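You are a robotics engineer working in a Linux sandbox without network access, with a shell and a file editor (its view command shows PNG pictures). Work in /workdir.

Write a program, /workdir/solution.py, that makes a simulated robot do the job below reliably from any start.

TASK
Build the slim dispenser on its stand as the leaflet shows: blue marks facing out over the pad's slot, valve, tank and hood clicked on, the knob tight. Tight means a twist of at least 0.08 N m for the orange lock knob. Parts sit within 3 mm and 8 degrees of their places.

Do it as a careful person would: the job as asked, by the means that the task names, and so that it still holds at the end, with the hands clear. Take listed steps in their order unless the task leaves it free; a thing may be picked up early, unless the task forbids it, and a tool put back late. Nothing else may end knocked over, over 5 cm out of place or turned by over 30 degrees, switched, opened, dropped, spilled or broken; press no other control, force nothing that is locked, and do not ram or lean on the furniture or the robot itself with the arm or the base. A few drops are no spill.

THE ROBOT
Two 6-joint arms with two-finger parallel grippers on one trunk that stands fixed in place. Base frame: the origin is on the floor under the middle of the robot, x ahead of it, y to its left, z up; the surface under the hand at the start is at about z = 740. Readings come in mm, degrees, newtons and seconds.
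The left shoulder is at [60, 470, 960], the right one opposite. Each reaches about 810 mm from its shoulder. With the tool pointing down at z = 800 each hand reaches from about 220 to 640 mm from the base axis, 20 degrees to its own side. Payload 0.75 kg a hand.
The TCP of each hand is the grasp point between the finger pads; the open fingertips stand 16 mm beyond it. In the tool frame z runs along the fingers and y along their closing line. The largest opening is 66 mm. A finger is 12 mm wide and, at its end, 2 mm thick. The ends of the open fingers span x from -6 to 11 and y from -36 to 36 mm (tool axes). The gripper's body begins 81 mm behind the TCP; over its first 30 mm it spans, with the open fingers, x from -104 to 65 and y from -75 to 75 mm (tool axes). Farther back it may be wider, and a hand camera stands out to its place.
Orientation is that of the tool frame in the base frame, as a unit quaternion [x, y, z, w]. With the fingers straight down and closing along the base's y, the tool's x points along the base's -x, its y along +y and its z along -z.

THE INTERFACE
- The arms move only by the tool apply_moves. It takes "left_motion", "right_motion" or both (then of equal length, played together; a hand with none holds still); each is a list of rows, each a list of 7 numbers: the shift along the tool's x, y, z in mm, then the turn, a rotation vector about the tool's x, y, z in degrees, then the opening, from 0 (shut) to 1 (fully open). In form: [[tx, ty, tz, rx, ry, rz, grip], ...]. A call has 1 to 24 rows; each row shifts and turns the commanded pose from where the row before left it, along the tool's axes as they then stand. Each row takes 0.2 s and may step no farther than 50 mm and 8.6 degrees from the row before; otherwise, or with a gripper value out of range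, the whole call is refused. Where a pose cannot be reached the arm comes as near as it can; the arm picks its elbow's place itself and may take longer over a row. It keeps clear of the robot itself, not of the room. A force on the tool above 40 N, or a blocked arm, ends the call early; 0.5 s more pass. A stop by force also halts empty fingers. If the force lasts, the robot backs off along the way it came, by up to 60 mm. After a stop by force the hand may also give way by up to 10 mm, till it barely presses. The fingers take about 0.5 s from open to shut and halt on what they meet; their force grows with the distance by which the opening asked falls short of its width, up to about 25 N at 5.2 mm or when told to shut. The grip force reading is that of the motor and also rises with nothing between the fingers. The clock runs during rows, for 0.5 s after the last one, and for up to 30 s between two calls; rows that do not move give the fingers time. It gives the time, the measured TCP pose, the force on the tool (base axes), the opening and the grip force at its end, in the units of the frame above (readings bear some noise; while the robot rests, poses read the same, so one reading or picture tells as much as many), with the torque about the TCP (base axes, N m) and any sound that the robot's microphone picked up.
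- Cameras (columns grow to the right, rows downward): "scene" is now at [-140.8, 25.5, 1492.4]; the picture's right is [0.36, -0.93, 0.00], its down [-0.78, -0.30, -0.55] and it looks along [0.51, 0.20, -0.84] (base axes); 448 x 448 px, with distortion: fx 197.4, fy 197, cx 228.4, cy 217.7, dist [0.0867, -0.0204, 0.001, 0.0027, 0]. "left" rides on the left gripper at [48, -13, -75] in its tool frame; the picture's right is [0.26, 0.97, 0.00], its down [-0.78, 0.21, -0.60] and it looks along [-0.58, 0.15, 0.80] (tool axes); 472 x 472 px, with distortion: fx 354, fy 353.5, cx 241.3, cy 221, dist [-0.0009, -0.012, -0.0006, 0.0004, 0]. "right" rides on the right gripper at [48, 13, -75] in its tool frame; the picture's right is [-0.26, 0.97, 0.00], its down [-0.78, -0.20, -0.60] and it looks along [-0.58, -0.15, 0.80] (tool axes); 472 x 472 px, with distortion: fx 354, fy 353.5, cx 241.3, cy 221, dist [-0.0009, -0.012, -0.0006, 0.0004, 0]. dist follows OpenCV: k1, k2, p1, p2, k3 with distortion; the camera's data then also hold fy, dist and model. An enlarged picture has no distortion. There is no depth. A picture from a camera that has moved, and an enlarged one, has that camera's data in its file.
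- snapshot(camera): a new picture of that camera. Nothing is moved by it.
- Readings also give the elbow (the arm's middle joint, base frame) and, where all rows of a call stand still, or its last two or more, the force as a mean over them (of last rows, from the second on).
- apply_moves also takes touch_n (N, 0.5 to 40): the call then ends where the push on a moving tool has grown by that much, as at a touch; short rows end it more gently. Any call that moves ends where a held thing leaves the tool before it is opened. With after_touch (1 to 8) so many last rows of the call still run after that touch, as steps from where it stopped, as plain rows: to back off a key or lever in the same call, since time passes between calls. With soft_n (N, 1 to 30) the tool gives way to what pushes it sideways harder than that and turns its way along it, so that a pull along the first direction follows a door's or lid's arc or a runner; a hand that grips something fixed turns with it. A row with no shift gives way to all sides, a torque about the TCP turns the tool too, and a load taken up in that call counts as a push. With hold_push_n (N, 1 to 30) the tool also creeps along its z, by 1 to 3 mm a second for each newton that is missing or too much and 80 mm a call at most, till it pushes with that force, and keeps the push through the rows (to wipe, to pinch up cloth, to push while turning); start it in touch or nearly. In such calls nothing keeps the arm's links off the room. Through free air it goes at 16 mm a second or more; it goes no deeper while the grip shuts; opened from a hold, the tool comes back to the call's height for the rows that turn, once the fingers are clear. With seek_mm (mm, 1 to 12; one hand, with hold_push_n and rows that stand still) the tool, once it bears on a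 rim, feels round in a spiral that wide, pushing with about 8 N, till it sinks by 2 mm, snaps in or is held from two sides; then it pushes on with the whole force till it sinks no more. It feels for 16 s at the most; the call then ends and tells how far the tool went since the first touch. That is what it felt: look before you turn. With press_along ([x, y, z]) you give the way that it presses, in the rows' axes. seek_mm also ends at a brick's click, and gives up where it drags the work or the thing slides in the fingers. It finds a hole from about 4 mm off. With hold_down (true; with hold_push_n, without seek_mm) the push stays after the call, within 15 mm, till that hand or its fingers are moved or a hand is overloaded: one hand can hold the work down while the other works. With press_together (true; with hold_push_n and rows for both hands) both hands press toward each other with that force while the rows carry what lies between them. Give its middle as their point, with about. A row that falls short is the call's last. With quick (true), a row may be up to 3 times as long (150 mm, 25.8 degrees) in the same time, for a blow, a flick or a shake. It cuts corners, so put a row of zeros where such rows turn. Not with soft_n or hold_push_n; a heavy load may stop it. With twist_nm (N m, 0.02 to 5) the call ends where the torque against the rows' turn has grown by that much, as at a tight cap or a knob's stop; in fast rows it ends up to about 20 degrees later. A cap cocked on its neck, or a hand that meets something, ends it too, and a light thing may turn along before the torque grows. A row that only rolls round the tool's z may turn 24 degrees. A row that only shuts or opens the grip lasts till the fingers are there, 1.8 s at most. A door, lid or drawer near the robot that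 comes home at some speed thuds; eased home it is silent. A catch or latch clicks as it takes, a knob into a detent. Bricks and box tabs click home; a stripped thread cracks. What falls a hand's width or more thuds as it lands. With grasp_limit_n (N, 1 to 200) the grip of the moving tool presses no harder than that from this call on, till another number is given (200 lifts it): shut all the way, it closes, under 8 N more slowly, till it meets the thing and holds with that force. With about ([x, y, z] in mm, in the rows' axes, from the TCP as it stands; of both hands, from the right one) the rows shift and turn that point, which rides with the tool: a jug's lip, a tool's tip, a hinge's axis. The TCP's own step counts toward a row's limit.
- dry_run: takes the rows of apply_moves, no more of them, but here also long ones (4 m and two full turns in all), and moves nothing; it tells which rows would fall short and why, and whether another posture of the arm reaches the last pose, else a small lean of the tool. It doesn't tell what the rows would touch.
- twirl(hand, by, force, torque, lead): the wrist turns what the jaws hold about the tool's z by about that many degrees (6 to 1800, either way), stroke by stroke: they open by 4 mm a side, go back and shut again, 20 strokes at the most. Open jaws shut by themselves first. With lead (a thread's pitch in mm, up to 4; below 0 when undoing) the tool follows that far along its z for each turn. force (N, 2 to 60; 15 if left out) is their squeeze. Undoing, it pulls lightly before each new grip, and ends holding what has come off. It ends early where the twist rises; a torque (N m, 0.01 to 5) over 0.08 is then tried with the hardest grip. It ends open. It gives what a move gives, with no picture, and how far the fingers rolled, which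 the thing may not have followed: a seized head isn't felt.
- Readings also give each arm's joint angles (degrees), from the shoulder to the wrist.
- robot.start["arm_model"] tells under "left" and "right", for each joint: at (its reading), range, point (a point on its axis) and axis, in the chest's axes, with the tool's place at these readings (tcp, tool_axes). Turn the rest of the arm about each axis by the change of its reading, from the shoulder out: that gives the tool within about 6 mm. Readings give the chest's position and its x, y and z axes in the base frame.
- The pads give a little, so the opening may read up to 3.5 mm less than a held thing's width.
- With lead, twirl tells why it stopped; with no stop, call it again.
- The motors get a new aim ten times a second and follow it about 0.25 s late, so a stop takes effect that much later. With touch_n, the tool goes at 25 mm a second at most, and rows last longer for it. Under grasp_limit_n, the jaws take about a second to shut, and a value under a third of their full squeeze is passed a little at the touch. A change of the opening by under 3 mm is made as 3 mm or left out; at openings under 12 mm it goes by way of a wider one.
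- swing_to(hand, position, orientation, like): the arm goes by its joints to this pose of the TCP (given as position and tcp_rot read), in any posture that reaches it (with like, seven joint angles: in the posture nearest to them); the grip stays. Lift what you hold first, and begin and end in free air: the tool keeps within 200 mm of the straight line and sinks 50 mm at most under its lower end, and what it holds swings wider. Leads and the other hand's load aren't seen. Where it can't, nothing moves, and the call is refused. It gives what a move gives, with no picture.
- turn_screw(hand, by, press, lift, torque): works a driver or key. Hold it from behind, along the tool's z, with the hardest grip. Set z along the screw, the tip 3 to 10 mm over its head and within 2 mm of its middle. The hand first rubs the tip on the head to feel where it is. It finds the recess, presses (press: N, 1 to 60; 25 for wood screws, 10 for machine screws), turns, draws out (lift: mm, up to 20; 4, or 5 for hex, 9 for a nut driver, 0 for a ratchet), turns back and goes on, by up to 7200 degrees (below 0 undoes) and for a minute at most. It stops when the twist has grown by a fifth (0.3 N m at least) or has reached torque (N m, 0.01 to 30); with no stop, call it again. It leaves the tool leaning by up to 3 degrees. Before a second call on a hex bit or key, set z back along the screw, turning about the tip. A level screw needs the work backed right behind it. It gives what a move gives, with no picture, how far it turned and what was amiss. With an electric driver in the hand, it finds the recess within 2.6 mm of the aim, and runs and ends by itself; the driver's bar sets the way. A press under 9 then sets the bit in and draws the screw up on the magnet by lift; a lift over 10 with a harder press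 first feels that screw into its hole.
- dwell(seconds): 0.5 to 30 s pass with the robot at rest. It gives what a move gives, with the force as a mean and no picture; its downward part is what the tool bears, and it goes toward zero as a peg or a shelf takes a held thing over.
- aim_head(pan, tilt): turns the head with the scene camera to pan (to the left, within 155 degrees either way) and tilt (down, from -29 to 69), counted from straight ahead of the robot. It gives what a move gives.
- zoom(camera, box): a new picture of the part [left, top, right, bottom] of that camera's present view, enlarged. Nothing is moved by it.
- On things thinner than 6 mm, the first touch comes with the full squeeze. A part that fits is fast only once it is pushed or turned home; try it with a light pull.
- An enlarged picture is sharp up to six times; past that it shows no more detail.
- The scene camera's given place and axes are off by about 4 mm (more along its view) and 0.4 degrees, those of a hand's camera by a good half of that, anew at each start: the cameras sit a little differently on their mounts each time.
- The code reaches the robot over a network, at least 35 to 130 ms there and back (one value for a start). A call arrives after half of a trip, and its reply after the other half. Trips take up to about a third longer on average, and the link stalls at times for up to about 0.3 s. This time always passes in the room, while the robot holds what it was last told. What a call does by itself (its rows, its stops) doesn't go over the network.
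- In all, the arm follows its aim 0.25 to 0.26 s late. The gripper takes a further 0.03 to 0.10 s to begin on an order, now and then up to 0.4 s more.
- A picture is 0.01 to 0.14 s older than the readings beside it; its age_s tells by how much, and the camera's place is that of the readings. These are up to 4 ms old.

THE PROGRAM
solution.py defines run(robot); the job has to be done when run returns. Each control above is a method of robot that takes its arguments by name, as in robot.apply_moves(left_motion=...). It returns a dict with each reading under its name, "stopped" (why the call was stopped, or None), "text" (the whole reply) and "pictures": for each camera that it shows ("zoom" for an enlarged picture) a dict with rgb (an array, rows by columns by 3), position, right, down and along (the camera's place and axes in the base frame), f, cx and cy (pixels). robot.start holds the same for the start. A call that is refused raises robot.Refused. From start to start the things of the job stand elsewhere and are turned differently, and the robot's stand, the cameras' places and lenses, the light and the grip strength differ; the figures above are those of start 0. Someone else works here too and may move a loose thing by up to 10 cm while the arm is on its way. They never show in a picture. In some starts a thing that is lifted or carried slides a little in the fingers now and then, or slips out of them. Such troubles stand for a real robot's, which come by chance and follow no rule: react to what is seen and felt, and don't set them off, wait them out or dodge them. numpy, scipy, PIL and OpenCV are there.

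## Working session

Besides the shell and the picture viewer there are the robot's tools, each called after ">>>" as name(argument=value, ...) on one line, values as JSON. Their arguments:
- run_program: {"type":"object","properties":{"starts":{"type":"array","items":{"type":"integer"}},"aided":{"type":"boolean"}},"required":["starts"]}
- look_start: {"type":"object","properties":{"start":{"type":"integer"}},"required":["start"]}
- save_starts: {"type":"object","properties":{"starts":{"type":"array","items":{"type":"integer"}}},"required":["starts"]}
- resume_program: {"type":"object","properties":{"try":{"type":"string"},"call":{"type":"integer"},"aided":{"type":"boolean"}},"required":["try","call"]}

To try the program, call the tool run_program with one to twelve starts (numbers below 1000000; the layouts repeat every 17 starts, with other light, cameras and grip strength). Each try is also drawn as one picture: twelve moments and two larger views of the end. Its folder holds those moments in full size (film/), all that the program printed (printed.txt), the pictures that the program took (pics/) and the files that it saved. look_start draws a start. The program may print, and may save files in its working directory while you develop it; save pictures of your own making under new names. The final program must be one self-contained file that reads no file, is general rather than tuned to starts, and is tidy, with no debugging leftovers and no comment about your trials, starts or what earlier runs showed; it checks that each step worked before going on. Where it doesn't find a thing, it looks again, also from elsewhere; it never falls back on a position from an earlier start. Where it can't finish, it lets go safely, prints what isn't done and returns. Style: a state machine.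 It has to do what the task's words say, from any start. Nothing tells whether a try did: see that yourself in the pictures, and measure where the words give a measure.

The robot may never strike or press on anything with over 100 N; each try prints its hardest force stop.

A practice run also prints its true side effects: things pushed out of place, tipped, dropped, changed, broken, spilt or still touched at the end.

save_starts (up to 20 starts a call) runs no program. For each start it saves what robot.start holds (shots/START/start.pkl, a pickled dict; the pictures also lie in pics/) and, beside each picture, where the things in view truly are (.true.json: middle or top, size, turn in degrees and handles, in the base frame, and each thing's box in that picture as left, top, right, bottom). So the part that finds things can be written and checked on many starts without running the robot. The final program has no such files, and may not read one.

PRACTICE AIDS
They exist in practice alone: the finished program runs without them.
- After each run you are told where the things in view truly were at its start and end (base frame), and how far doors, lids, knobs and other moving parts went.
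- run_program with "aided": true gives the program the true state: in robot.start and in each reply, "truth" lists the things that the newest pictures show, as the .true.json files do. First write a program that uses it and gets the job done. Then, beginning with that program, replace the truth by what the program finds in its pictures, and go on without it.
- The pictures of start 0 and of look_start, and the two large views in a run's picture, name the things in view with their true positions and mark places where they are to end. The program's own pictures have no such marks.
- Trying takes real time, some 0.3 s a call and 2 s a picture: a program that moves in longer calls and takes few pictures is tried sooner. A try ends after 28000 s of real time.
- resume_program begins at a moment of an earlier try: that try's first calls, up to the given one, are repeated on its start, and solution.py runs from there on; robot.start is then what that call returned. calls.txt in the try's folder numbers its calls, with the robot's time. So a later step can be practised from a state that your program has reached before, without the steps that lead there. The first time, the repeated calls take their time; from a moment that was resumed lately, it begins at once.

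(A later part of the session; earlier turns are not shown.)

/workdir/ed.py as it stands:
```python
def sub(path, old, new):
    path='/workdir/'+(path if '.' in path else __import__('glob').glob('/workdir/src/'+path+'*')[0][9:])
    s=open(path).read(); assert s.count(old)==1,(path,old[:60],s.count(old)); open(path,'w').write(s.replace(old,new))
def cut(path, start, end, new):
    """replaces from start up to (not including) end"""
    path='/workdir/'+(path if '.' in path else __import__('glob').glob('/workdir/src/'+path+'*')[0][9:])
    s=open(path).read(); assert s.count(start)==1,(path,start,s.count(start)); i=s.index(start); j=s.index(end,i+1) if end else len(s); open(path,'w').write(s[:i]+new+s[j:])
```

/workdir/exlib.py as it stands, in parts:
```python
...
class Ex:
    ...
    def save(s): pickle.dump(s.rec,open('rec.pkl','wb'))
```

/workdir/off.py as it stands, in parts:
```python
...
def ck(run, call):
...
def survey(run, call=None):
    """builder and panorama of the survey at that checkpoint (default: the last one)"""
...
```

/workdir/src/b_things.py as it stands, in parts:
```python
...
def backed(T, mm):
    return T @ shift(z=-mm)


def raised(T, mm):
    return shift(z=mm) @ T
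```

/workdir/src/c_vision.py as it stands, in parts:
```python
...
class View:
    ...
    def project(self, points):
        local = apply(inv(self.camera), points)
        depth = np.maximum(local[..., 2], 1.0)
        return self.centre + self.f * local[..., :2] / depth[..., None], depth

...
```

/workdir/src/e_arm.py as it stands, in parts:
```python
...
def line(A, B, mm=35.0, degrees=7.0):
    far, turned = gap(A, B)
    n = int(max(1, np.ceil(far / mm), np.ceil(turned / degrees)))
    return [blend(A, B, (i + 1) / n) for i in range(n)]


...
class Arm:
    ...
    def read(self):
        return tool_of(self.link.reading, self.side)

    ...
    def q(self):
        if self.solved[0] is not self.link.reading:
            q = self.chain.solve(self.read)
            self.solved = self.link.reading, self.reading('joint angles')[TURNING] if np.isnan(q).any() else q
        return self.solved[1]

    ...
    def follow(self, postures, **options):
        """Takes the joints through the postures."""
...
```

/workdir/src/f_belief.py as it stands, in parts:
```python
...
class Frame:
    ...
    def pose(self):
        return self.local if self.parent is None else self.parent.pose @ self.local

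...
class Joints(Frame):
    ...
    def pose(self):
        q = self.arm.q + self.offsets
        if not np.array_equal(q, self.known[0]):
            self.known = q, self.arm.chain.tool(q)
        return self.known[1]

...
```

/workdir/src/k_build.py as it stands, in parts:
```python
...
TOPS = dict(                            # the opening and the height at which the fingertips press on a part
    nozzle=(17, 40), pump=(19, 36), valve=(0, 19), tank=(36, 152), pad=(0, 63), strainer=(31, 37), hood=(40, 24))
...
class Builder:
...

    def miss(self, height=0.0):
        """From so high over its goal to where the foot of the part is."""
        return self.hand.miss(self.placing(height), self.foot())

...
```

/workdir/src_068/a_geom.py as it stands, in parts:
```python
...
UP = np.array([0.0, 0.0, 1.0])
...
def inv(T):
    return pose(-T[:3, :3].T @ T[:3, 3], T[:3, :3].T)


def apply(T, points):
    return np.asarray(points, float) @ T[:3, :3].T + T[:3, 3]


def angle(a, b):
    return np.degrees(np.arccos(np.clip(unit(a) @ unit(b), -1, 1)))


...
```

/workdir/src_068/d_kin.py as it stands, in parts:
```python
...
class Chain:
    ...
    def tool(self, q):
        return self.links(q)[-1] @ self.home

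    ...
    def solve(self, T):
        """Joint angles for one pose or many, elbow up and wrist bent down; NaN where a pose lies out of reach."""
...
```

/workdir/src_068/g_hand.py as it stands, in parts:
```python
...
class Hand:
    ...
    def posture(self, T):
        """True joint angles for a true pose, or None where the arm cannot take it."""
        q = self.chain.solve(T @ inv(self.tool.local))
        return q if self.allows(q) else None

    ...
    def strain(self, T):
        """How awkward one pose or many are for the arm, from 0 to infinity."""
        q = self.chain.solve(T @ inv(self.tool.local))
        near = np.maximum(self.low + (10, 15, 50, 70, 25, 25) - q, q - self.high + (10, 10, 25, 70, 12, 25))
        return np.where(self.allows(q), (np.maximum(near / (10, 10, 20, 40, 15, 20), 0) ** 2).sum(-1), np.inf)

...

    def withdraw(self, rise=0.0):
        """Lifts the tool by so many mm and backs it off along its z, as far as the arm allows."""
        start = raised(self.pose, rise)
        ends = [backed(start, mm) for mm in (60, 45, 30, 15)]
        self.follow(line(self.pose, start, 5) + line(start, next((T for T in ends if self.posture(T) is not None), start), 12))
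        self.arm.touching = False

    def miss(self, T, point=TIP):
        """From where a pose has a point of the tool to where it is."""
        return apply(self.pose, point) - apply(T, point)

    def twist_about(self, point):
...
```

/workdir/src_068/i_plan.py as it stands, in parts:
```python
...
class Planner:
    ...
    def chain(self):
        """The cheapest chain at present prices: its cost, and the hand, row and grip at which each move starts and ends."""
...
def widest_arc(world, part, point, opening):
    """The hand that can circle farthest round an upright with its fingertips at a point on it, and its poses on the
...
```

```bash
cd /workdir; sed -n 1,94p src/g_hand.py; grep -n "def widest_arc" -A32 src/i_plan.py
```

```text
# --------------------------------------------------------------------------- a hand with its camera

FLEX = spread(1.8, 0.6)                 # what the joints' offsets leave unexplained
BODY_SHAPE = Shape([moved(block(*solid.half[:2], -solid.half[2], solid.half[2], 'dark'), solid.placed) for solid in BODY])
LIMB_SHAPE = Shape([block(35, 35, -20, 325, 'dark')])


def beyond(vector, mm):
    """What is left of a vector past its first so many mm."""
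    return vector * max(1 - mm / max(np.linalg.norm(vector), 0.1), 0)


class Hand:
    """One arm in terms of where its tool truly is."""

    def __init__(self, link, belief, side):
        self.link, self.side, self.arm = link, side, Arm(link, side)
        self.chain = self.arm.chain
        self.joints = Joints(belief, self.arm)
        self.tool = Frame(belief, np.eye(4), self.joints, FLEX)
        picture = link.robot.start['pictures'][side]
        self.camera = Frame(belief, inv(self.arm.read) @ camera_of(picture), self.tool, spread(2.4, 0.25))
        self.lens = Lens(link, side, picture, self.camera)
        self.low, self.high = (self.chain.limits + (5, -5)).T
        self.low[[2, 4]] = 20, 14
        self.held, self.held_width, self.drifted_at = None, 0.0, self.arm.read
        self.landed, self.veer = self.pose, np.zeros(3)
        self.home = self.chain.solve(leaning(self.chain.shoulder + (230, 0, 75), 0, 0))

    @property
    def pose(self):
        return self.tool.pose

    @property
    def q(self):
        return self.arm.q + self.joints.offsets

    @property
    def width(self):
        return round(self.arm.width, 1)

    def posture(self, T):
        """True joint angles for a true pose, or None where the arm cannot take it."""
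        q = self.chain.solve(T @ inv(self.tool.local))
        return q if self.allows(q) else None

    def allows(self, q):
        return ((self.low < q - self.joints.offsets) & (q - self.joints.offsets < self.high)).all(-1)

    def strain(self, T):
        """How awkward one pose or many are for the arm, from 0 to infinity."""
        q = self.chain.solve(T @ inv(self.tool.local))
        near = np.maximum(self.low + (10, 15, 50, 70, 25, 25) - q, q - self.high + (10, 10, 25, 70, 12, 25))
        return np.where(self.allows(q), (np.maximum(near / (10, 10, 20, 40, 15, 20), 0) ** 2).sum(-1), np.inf)

    def at(self, q):
        return self.chain.tool(q) @ self.tool.local

    def skeleton(self, q):
        """Shoulder, elbow and wrist."""
        moves = self.chain.links(q)
        return np.array([apply(moves[i], self.chain.points[i]) for i in (1, 2, 4)])

    def spheres(self, q):
        """Centres and radii of balls that enclose the arm and its gripper."""
        shoulder, elbow, wrist = self.skeleton(q)
        gripper = apply(self.at(q), [(0, 40, -100), (0, -40, -100), (-65, 0, -120), (35, 0, -100), (0, 0, -45), (0, 0, -5)])
        centres = np.r_[np.linspace(shoulder, elbow, 6), np.linspace(elbow, wrist, 7)[1:], gripper]
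        return centres, np.r_[np.full(12, 45.0), 52, 52, 58, 48, 55, 38]

    def blockers(self, own_view):
        fingers = [(finger_shape(self.width), self.pose)]
        if own_view:
            return fingers
        joints = self.skeleton(self.q)
        limbs = [(LIMB_SHAPE, pose(a, align(UP, b - a))) for a, b in zip(joints, joints[1:])]
        return fingers + [(BODY_SHAPE, self.pose)] + limbs

    def load(self):
        """Points all over the held part, in the tool's frame. One that is not seen where it was may have swung down
        about the fingertips, as far as to hang from them."""
        if not self.held:
            return np.zeros((0, 3))
        points = apply(self.held.local, self.held.kind.surface)
        if not self.held.misses:
            return points
        lies, down = points.mean(0) - TIP, -self.pose[2, :3]
        swing = wrap(heading(down[[2, 0]]) - heading(lies[[2, 0]]))
        return np.concatenate([(points - TIP) @ turn([0, share * swing, 0]).T + TIP for share in np.linspace(0, 1, 5)])

    def drift(self):
        """Lets go of what was known about the flex, by as much as the arm has moved."""
299:def widest_arc(world, part, point, opening):
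300-    """The hand that can circle farthest round an upright with its fingertips at a point on it, and its poses on the
301-    way, clockwise and relative to that point. The less the tool leans, the truer it runs."""
302-    options = []
303-    for hand, lean in product(world.hands, (0, 15, 25, 35, 45, 55)):
304-        def easy(T):
305-            T = pose(point) @ T
306-            return (hand.strain(T) < 2.5 and hand.posture(backed(T, 45)) is not None
307-                    and world.clearance(hand, hand.posture(raised(T, 10)), opening, [part], other_at=world.other(hand).home) > 2)
308-
309-        poses = [leaning((0, 0, 0), heading(point - hand.chain.shoulder) + aside, lean) for aside in range(90, -91, -5)]
310-        arcs = [list(arc) for good, arc in groupby(poses, easy) if good]
311-        options += [(5 * len(arc) - 1.5 * lean, hand, arc) for arc in arcs]
312-    if not options:
313-        raise Setback('no hand can get at the top of the %s' % part.name)
314-    return max(options, key=lambda option: option[0])[1:]
```

```bash
cd /workdir; cat > t65.py <<'EOF'
exec(open('off.py').read())
log=lambda *a: None
for d in sorted(glob.glob('runs/066_*')):
    fs=sorted(glob.glob(d+'/ck/[0-9]*_wind_*'))
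    if not fs: continue
    b=ck(d[5:],int(fs[0].split('/')[-1][:4])); w=b.world; out=[]
    for h in w.hands: h.arm.solved=(w.link.reading,h.home)
    for name,(op,ht) in dict(knob=(42,6),hood=TOPS['hood']).items():
        t=w.things[name]; hand,arc=widest_arc(w,t,apply(t.pose,UP*ht),op); T=pose(apply(t.pose,UP*ht))@arc[len(arc)//2]
        out.append((name,hand.side[0],len(arc),round(angle(T[:3,2],-UP)),round(hand.posture(backed(T,45))[2])))
    print(d[9:],w.stand.pose[:2,3].round(),out)
EOF
python t65.py > /tmp/o1; cat > e1.py <<'EOF'
from ed import *
sub('i', "hand.strain(T) < 2.5 and hand.posture(backed(T, 45)) is not None", "hand.strain(T) < 2.5 and hand.strain(backed(T, 45)) < 3.5")
cut('g', '    def withdraw(', '    def miss(', '''    def withdraw(self, rise=0.0):
        """Lifts the tool by so many mm and backs it off along its z, as far as the arm can without stretching out."""
        def easy(T):
            return self.posture(T) is not None and self.posture(T)[2] > min(self.q[2] - 5, 34)

        start = raised(self.pose, rise)
        end = next(filter(easy, (backed(start, mm) for mm in (60, 45, 30, 15))), start)
        self.follow([T for T in line(self.pose, start, 5) + line(start, end, 12) if np.isfinite(self.chain.solve(T @ inv(self.tool.local))).all()])
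        self.arm.touching = False

''')
EOF
python e1.py; python t65.py > /tmp/o2; paste -d'\n' /tmp/o1 /tmp/o2; for r in 108 109 116; do echo == $r; grep -n "^INJECT\|^SURVEY\|^SETBACK\|^SCOUT\|^APPROACH\|^PLAN\|^PRESS\|^VERIFY\|^INSERT\|TRUE" runs/069_start$r/log.txt | cut -c1-80 | sed -n '/INJECT valve/,$p' | head -42 | tr '\n' '|'; echo; done
```

```text
start102 [422.  92.] [('knob', 'l', 37, 0, 40), ('hood', 'l', 37, 0, 43)]
start102 [422.  92.] [('knob', 'l', 37, 0, 40), ('hood', 'l', 37, 0, 43)]
start103 [522. -14.] [('knob', 'r', 21, 45, 81), ('hood', 'r', 21, 45, 82)]
start103 [522. -14.] [('knob', 'r', 21, 45, 81), ('hood', 'r', 21, 45, 82)]
start110 [418.  90.] [('knob', 'l', 37, 0, 41), ('hood', 'l', 37, 0, 45)]
start110 [418.  90.] [('knob', 'l', 37, 0, 41), ('hood', 'l', 37, 0, 45)]
start92 [466. 141.] [('knob', 'l', 37, 0, 41), ('hood', 'l', 37, 0, 44)]
start92 [466. 141.] [('knob', 'l', 37, 0, 41), ('hood', 'l', 37, 0, 44)]
start94 [465.  43.] [('knob', 'l', 26, 25, 67), ('hood', 'l', 27, 25, 69)]
start94 [465.  43.] [('knob', 'l', 25, 25, 67), ('hood', 'l', 26, 25, 69)]
start95 [422.  -4.] [('knob', 'r', 25, 25, 67), ('hood', 'r', 27, 25, 69)]
start95 [422.  -4.] [('knob', 'r', 25, 25, 67), ('hood', 'r', 26, 25, 69)]
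start96 [471. -57.] [('knob', 'r', 27, 25, 71), ('hood', 'r', 29, 25, 73)]
start96 [471. -57.] [('knob', 'r', 27, 25, 71), ('hood', 'r', 27, 25, 73)]
start97 [469.  90.] [('knob', 'l', 32, 15, 59), ('hood', 'l', 34, 15, 62)]
start97 [469.  90.] [('knob', 'l', 28, 15, 59), ('hood', 'l', 30, 15, 62)]
start98 [466. -59.] [('knob', 'r', 28, 25, 70), ('hood', 'r', 30, 25, 72)]
start98 [466. -59.] [('knob', 'r', 27, 25, 70), ('hood', 'r', 28, 25, 72)]
start99 [470.  38.] [('knob', 'l', 27, 35, 81), ('hood', 'l', 25, 25, 67)]
start99 [470.  38.] [('knob', 'l', 27, 35, 81), ('hood', 'l', 25, 25, 67)]
== 108
243:INJECT valve align [424.4  94.9 867.6]|246:SETBACK the valve slipped|248:SURVEY cpu37 #156|251:   TRUE  valve(420, 89, 833, 0)|259:PLAN cpu39 #164|260:PRESS valve [1.4 0.6 0.6] 0 cpu39 #164|280:VERIFY valve [0.3 1.6 0.3] 1 cpu42 #179|281:   TRUE  valve(421, 89, 832, 0)|285:SURVEY cpu42 #180|295:PLAN cpu44 #187|296:APPROACH tank left 59 20 9.6 aside[ 40.  155.   -0.1] cpu46 #187|312:   TRUE  body(283, 369, 801, 90)|316:   TRUE  body(276, 380, 830, 82)|319:   TRUE  body(288, 397, 830, 68)|322:   TRUE  body(325, 404, 841, 52)|325:   TRUE  body(379, 383, 874, 36)|328:   TRUE  body(432, 331, 928, 18)|331:   TRUE  body(461, 244, 1000, 0)|334:   TRUE  body(461, 244, 854, 0)|347:SURVEY cpu52 #224|349:   TRUE  body(461, 243, 816, 0)|358:PLAN cpu55 #231|359:APPROACH tank left 56 25 0.0 seat cpu55 #231|375:   TRUE  body(461, 242, 850, 0)|379:   TRUE  body(437, 196, 881, 11)|382:   TRUE  body(421, 151, 926, 11)|385:   TRUE  body(419, 88, 949, 0)|387:   TRUE  body(419, 89, 949, 0)|394:   TRUE  body(419, 90, 947, 0)|399:INJECT tank align [422.8  94.3 947.1]|402:SETBACK the tank slipped|404:SURVEY cpu59 #260|407:   TRUE  valve(456, 190, 756, 94) body(475, 234, 768, 90)|422:SCOUT cpu78 #268|462:SETBACK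 the valve is nowhere to be seen|464:SURVEY cpu86 #300|472:SCOUT cpu90 #306|512:SETBACK the valve is nowhere to be seen|514:SURVEY cpu99 #338|522:SCOUT cpu103 #344|562:SETBACK the valve is nowhere to be seen|564:SURVEY cpu113 #376|
== 109
254:INJECT valve align [471.4 141.2 872.4]|257:SETBACK the valve slipped|259:SURVEY cpu43 #164|263:   TRUE  valve(470, 140, 833, 0)|272:PLAN cpu46 #173|273:PRESS valve [ 0.6 -0.   0.2] 0 cpu46 #173|294:VERIFY valve [0.3 1.6 0.3] 1 cpu49 #189|295:   TRUE  valve(470, 140, 832, 0)|299:SURVEY cpu50 #190|309:PLAN cpu51 #197|310:APPROACH tank right 59 20 6.7 seat cpu52 #197|315:SETBACK the tank is not where it was|317:SURVEY cpu53 #200|327:PLAN cpu56 #207|328:APPROACH tank right 59 20 6.7 seat cpu57 #207|333:SETBACK the tank is not where it was|335:SURVEY cpu58 #210|342:SCOUT cpu60 #217|354:PLAN cpu88 #229|355:APPROACH tank right 59 20 7.0 seat cpu89 #229|360:SETBACK the tank is not where it was|362:SURVEY cpu89 #232|372:PLAN cpu93 #239|373:APPROACH tank right 59 20 6.8 seat cpu94 #239|378:SETBACK the tank is not where it was|380:SURVEY cpu95 #242|387:SCOUT cpu97 #249|398:PLAN cpu129 #261|399:APPROACH tank left 3 35 13.8 aside[-56.1 103.6  27.7] cpu131 #261|410:   TRUE  body(367, 114, 768, 90)|414:   TRUE  body(367, 112, 768, 90)|418:   TRUE  body(367, 113, 799, 90)|422:   TRUE  body(373, 93, 900, 86)|425:   TRUE  body(367, 102, 996, 88)|428:   TRUE  body(375, 123, 999, 99)|431:   TRUE  body(390, 150, 949, 117)|434:   TRUE  body(405, 207, 910, 126)|437:   TRUE  body(415, 276, 904, 118)|440:   TRUE  body(411, 338, 927, 101)|443:   TRUE  body(418, 351, 916, 91)|446:   TRUE  body(453, 334, 799, 91)|455:SURVEY cpu141 #298|
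== 116
329:INJECT valve carry [ 410.8 -168.1  807.5]|332:SETBACK the valve slipped|334:SURVEY cpu51 #222|336:   TRUE  valve(412, -153, 751, 90)|344:SCOUT cpu55 #229|389:SETBACK the valve is nowhere to be seen|391:SURVEY cpu70 #266|399:SCOUT cpu73 #272|410:PLAN cpu76 #284|411:SETBACK no hand can take the valve|413:SURVEY cpu83 #284|421:SCOUT cpu87 #290|467:SETBACK the valve is nowhere to be seen|469:SURVEY cpu102 #328|477:SCOUT cpu106 #334|494:PLAN cpu115 #352|495:SETBACK no hand can take the valve|497:SURVEY cpu121 #352|505:SCOUT cpu126 #358|551:SETBACK the valve is nowhere to be seen|553:SURVEY cpu142 #396|561:SCOUT cpu145 #402|585:PLAN cpu156 #426|586:SETBACK no hand can take the valve|588:SURVEY cpu170 #426|596:SCOUT cpu175 #432|641:SETBACK the valve is nowhere to be seen|643:SURVEY cpu197 #469|651:SCOUT cpu203 #475|699:SETBACK the valve is nowhere to be seen|701:SURVEY cpu228 #514|709:SCOUT cpu234 #520|754:SETBACK the valve is nowhere to be seen|756:SURVEY cpu258 #557|
```

```bash
cd /workdir; cat > e1.py <<'EOF'
from ed import *
sub('i', "hand.strain(backed(T, 45)) < 3.5", "hand.elbow(backed(T, 45)) > 34")
cut('g', '        def easy(T):', '        self.follow([T for T in line(self.pose, start', '''        start = raised(self.pose, rise)
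        end = next((T for T in (backed(start, mm) for mm in (60, 45, 30, 15)) if self.elbow(T) > np.clip(self.q[2] - 5, 1, 34)), start)
''')
sub('g', '''    def strain(self, T):''', '''    def elbow(self, T):
        """How far the elbow is bent in a pose; 0 where the arm cannot take it."""
        return 0.0 if self.posture(T) is None else self.posture(T)[2]

    def strain(self, T):''')
EOF
python e1.py; cat > t63.py <<'EOF'
exec(open('off.py').read())
log=lambda *a: None
out=[]
for run,at in (('069_start108',(456,190,756)),('069_start109',(531,38,777)),('069_start116',(412,-153,751))):
    b,view=survey(run); uv=view.project(np.array(at))[0].astype(int)
    out.append(cv2.resize(np.pad(view.rgb,((200,200),(200,200),(0,0)))[uv[1]+30:uv[1]+370,uv[0]+30:uv[0]+370],(600,600)))
_Image.fromarray(np.hstack(out)).save('/tmp/a.png')
EOF
python t63.py; sed -n 309,316p runs/069_start109/log.txt | cut -c1-200;  sed -n 387,399p runs/069_start109/log.txt | cut -c1-200; sed -n 455,640p runs/069_start109/log.txt | grep -v "^  t[0-9]" | grep -v "True \(pad\|strainer\|hood\|knob\|holder\|rack\)" | cut -c1-150 | head -90
```

```text
PLAN cpu51 #197
APPROACH tank right 59 20 6.7 seat cpu52 #197
  t239 r1 at[ 277.9 -471.8 1038.9] lag[ 1.6 -1.   2.3 -1.   0.2  0. ] F[ 0.5  0.9 -0.4] w65.8    
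  t244 r19 at[390.3  -8.5 858.5] lag[ 0.9  4.8 -0.9  0.3 -0.1 -0.4] F[-2.5 -3.1 -0.2] w65.8    
      65 False tank s=0.34 p=1.00 v=0.53 d=[-11.1  13.7   6.5   2.1   1.4  -0.5]  at[365.5 118.6 768. ]
      65 None stand 
SETBACK the tank is not where it was
RECOVER cpu53 #200
SCOUT cpu97 #249
  t332 l1 at[ 300.   472.3 1050.2] lag[-0.7  1.5  2.5  1.  -0.3  0.4] F[-0.4 -0.1 -0.1] w65.4    
  t335 l13 at[ 446.8  238.2 1070.9] lag[ 3.4 -3.2  1.4  0.1 -0.5 -0.7] F[-3.3  1.  -0.5] w65.4    
      77 True stand s=0.78 p=0.97 v=0.82 d=[-2.  -1.6 -1.3  0.2 -0.  -0. ] 
      seek tank True (np.float64(0.74), array([364.6, 118.2, 768. ]), array([ 0.2, -1. ,  0. ]))
      seek tank False None
      79 True tank s=0.81 p=1.00 v=0.55 d=[-0.   2.6  0.  -0.3  0.  -0.3]  at[364.7 120.5 768.1]
  t369 l12 at[ 300.8  473.4 1051.5] lag[-1.4  1.2  2.2  1.4 -0.2  0.8] F[ 1.1 -0.4  1.6] w65.4    
      80 True valve s=0.81 p=0.85 v=0.82 d=[ 0.  -0.1 -0.   0.   0.   0. ]  seat[ 0.  -0.3 -0.1] [0. 0. 0.]
      80 True pump s=0.60 p=0.91 v=0.66 d=[-0.  -0.1 -0.   0.   0.  -0. ]  seat[-0.3 -0.4  1. ] [ 0.   0.1 -0. ]
      80 None nozzle  seat[ 0.4 -0.4 -0.4] [ 0.1 -0.5 -0. ]
PLAN cpu129 #261
APPROACH tank left 3 35 13.8 aside[-56.1 103.6  27.7] cpu131 #261
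SURVEY cpu141 #298
   TRUE  body(452, 342, 768, 90)
      96 True tank s=0.55 p=0.85 v=1.00 d=[-6.1  9.9 -4.6 -0.   0.6  0.5]  at[444.8 339.2 779.9]
      seek tank True (0.79, array([446.2, 342.8, 773.4]), array([0.2, 1. , 0. ]))
SCOUT cpu154 #305
      97 True stand s=0.69 p=0.96 v=0.91 d=[-2.4 -0.2  0.1 -0.2  0.1 -0. ] 
      98 True tank s=0.74 p=0.98 v=0.98 d=[ 1.4  0.8 -3.2 -0.4 -2.4  0.6]  at[449.  344.7 768.9]
      seek tank False None
      99 True tank s=0.68 p=1.00 v=0.97 d=[-2.7  1.5 -0.5 -0.5 -1.2  0.4]  at[447.8 345.4 768.8]
      100 True valve s=0.81 p=0.87 v=0.82 d=[ 0.  -0.1 -0.   0.   0.   0. ]  seat[-0.1 -0.2 -0.1] [ 0. -0.  0.]
      100 True pump s=0.59 p=0.88 v=0.64 d=[-0. -0. -0.  0.  0. -0.]  seat[-0.3 -0.3  0.9] [-0.   0.1 -0. ]
      100 None nozzle  seat[ 0.4 -0.4 -0.4] [ 0.1 -0.5 -0. ]
PLAN cpu187 #317
APPROACH tank left 59 55 10.2 aside[ 10.  155.   -0.3] cpu189 #317
      101 True tank s=0.76 p=0.94 v=0.95 d=[-0.1 -0.4 -0.1 -0.   2.   0.2]  at[448.9 345.3 768.7]
GRASP cpu190 #320
      102 True tank s=0.75 p=0.94 v=0.96 d=[-0.1  0.1 -0.3 -0.  -0.  -0. ]  at[448.9 345.3 768.7]
      103 True tank s=0.72 p=0.93 v=0.96 d=[-0.7  0.1  0.1 -0.   0.1 -0.1]  at[448.6 345.3 768.7]
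      104 True tank s=0.71 p=0.96 v=1.00 d=[-0.4  0.4  0.1  0.1  0.  -0.1]  at[448.4 345.4 768.8]
   TRUE  body(451, 341, 768, 90)
      105 True tank s=0.70 p=0.95 v=0.94 d=[-0.4 -1.2  0.1 -0.2  0.1  0.1]  at[448.1 344.3 768.9] inhand[-0.3  0.1  0.2] [ 0.8  0.1 -0.5]
LIFT cpu192 #329
   TRUE  body(449, 342, 799, 90)
      106 True tank s=0.69 p=0.99 v=0.94 d=[-0.1 -0.1 -0.1  0.1 -0.  -0.1]  at[445.1 345.1 799.9] inhand[-0.3  0.1  0.3] [ 0.8  0.1 -0.5]
CARRY cpu192 #331
   TRUE  body(444, 343, 886, 90)
      107 True tank s=0.67 p=1.00 v=0.94 d=[ 0.1 -0.1 -0.2  0.2 -0.   0.1]  at[440.3 345.7 886.6] inhand[-0.  0.  0.] [-0.1  0.2 -0.1]
   TRUE  body(420, 328, 871, 68)
      108 True tank s=0.64 p=1.00 v=0.94 d=[-0.1  0.1 -0.1  0.1 -0.  -0.1]  at[415.3 328.9 871.1] inhand[-0.  -0.   0.1] [-0.   0.2 -0. ]
   TRUE  body(420, 330, 877, 45)
      109 True tank s=0.62 p=1.00 v=0.94 d=[ 0. -0. -0.  0.  0.  0.]  at[414.1 330.9 877.2] inhand[-0.  -0.   0.1] [-0.   0.3 -0.1]
   TRUE  body(448, 327, 920, 22)
      110 True tank s=0.63 p=1.00 v=0.94 d=[-0.1 -0.1  0.1 -0.1  0.1 -0. ]  at[441.2 328.2 919.2] inhand[ 0. -0.  0.] [-0.1  0.2 -0. ]
   TRUE  body(477, 297, 1000, 1)
      111 True tank s=0.65 p=1.00 v=0.94 d=[ 0.   0.  -0.1  0.   0.  -0. ]  at[471.6 299.7 998.2] inhand[ 0.  -0.   0.1] [-0.1  0.2 -0. ]
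   TRUE  body(497, 295, 908, 2)
      112 True tank s=0.65 p=1.00 v=0.94 d=[ 0.1 -0.  -0.   0.  -0.1  0. ]  at[491.2 299.  906.9] inhand[-0.  -0.   0.2] [-0.1  0.2 -0. ]
   TRUE  body(488, 294, 852, 1)
      113 True tank s=0.64 p=1.00 v=0.94 d=[-0.2  0.   0.1  0.   0.1 -0. ]  at[481.9 298.  850.7] inhand[-0.  -0.   0.1] [-0.1  0.1  0. ]
SET_DOWN tank left 59.6 55 6.2 aside[ 10.  155.   -0.3] cpu199 #346
RELEASE tank [156.6 -37.7  75.1] 1 cpu199 #353
SURVEY cpu199 #355
   TRUE  body(481, 294, 816, 0)
      114 True tank s=0.67 p=1.00 v=1.00 d=[ 0.2 -1.   2.1 -0.8  1.2 -0.3]  at[478.2 297.1 816.2]
      seek tank False None
      114 True valve s=0.82 p=0.87 v=0.82 d=[ 0.  -0.1 -0.   0.   0.   0. ]  seat[-0.1 -0.2 -0.1] [ 0. -0.  0.]
      114 True pump s=0.58 p=0.89 v=0.64 d=[-0.  0. -0.  0.  0. -0.]  seat[-0.3 -0.3  0.9] [-0.   0.1 -0. ]
      114 None nozzle  seat[ 0.4 -0.4 -0.4] [ 0.1 -0.5 -0. ]
PLAN cpu212 #363
APPROACH tank left 56 25 1.0 seat cpu212 #363
      115 True tank s=0.59 p=1.00 v=0.91 d=[-1.3  0.5 -0.2 -0.  -0.4 -0.5]  at[477.1 297.4 816.4]
GRASP cpu212 #366
      116 True tank s=0.66 p=1.00 v=0.91 d=[ 0.6  0.1 -0.2  0.1 -0.2  0.1]  at[477.2 297.4 816.4]
      117 True tank s=0.62 p=1.00 v=0.92 d=[ 0.3  0.1 -0.3 -0.1 -0.1  0. ]  at[477.2 297.6 816.4]
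      118 True tank s=0.66 p=1.00 v=0.92 d=[ 0.2 -0.2 -0.1 -0.1 -0.1  0.1]  at[477.2 297.5 816.4]
   TRUE  body(481, 293, 816, 0)
      119 True tank s=0.66 p=1.00 v=0.94 d=[-0.2 -0.5  0.  -0.2 -0.1 -0.1]  at[477.  297.  816.4] inhand[-0.5 -0.  -0.1] [ 0.5 -0.2  0. ]
LIFT cpu214 #375
   TRUE  body(480, 294, 847, 0)
      120 True tank s=0.66 p=1.00 v=0.94 d=[ 0.1 -0.   0.   0.  -0.1  0. ]  at[476.  297.1 847.2] inhand[-0.5 -0.  -0.1] [ 0.6 -0.2  0.1]
CARRY cpu214 #377
   TRUE  body(481, 287, 885, 8)
      121 True tank s=0.67 p=1.00 v=0.94 d=[-0.   0.1  0.   0.1  0.   0. ]  at[476.6 289.7 885.4] inhand[-0.  0. -0.] [-0.  -0.1 -0. ]
   TRUE  body(487, 269, 898, 22)
      122 True tank s=0.65 p=1.00 v=0.94 d=[ 0.   0.2 -0.1  0.1  0.   0. ]  at[483.5 272.7 898. ] inhand[-0.1  0.1 -0. ] [-0.1 -0.2 -0.1]
   TRUE  body(491, 248, 911, 32)
      123 True tank s=0.65 p=1.00 v=0.94 d=[-0.1  0.1 -0.1  0.1  0.2  0. ]  at[487.4 251.2 911.2] inhand[-0.1  0.1  0. ] [-0.2 -0.1 -0.1]
   TRUE  body(489, 226, 921, 38)
      124 True tank s=0.65 p=1.00 v=0.94 d=[-0.1  0.  -0.1  0.   0.1  0. ]  at[485.9 228.7 920.5] inhand[-0.1  0.1  0.1] [-0.3 -0.  -0.1]
   TRUE  body(485, 204, 932, 39)
      125 True tank s=0.66 p=0.97 v=0.94 d=[-0.3 -0.   0.  -0.1  0.2 -0.1]  at[480.6 207.  932. ] inhand[ 0.  0. -0.] [-0.   0.1 -0.1]
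   TRUE  body(476, 184, 945, 35)
      126 True tank s=0.69 p=0.99 v=0.94 d=[ 0.1 -0.2 -0.  -0.1 -0.1 -0. ]  at[472.3 186.6 944.5] inhand[-0.1  0.1  0.1] [-0.1 -0.  -0. ]
   TRUE  body(469, 171, 955, 26)
      127 True tank s=0.68 p=0.99 v=0.94 d=[ 0.  -0.1  0.  -0.1 -0.   0.1]  at[464.7 173.9 954.7] inhand[-0.1  0.1  0.1] [-0.2 -0.  -0.1]
   TRUE  body(462, 159, 971, 14)
      128 True tank s=0.67 p=0.96 v=0.94 d=[ 0.1 -0.   0.  -0.  -0.   0. ]  at[457.3 161.3 969.4] inhand[-0.1  0.1  0. ] [-0.2 -0.  -0.1]
   TRUE  body(471, 139, 948, 0)
      129 True tank s=0.68 p=0.90 v=0.94 d=[ 0.  -0.  -0.  -0.  -0.1  0.1]  seat[-0.9  0.4 94.7] [ 0.3 -0.3  0.3] inhand[-0.1  0.1  0.1] [-0.2  0.  -0
   TRUE  body(471, 139, 947, 0)
      130 True tank s=0.68 p=0.88 v=0.94 d=[-0.  0.  0.  0.  0.  0.]  seat[-1.   0.5 94.7] [ 0.3 -0.3  0.3] inhand[-0.1  0.1  0.1] [-0.2 -0.  -0.2]
      130 None stand 
ALIGN tank left 56.9 25 0.3 seat cpu219 #399
   TRUE  body(471, 140, 945, 1)
      131 True tank s=0.69 p=0.84 v=0.94 d=[ 0.  0.  0.  0. -0.  0.]  seat[-1.1  1.4 91.9] [ 0.5 -0.1  0.2] inhand[-0.1  0.1  0.1] [-0.2 -0.  -0.2]
      131 None stand 
      132 True tank s=0.65 p=0.88 v=0.87 d=[ 8.2  7.7  3.2  1.8 -1.2 -3.8]  seat[ 0.6  7.7 91.5] [ 1.8 -0.5 -1.4] inhand[-0.1  0.1  0.1] [-0.2  0.  -0
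      132 False stand s=0.29 p=0.87 v=0.87 d=[ 0.3  7.   7.6  1.3 -1.2  0.9] 
   TRUE  body(471, 134, 937, 1)
      133 True tank s=0.68 p=0.82 v=0.94 d=[-0. -0.  0. -0.  0.  0.]  seat[ 0.6 -0.4 82.9] [ 0.1 -0.3 -0.2] inhand[-0.1  0.1  0.1] [-0.2  0.  -0.2]
```

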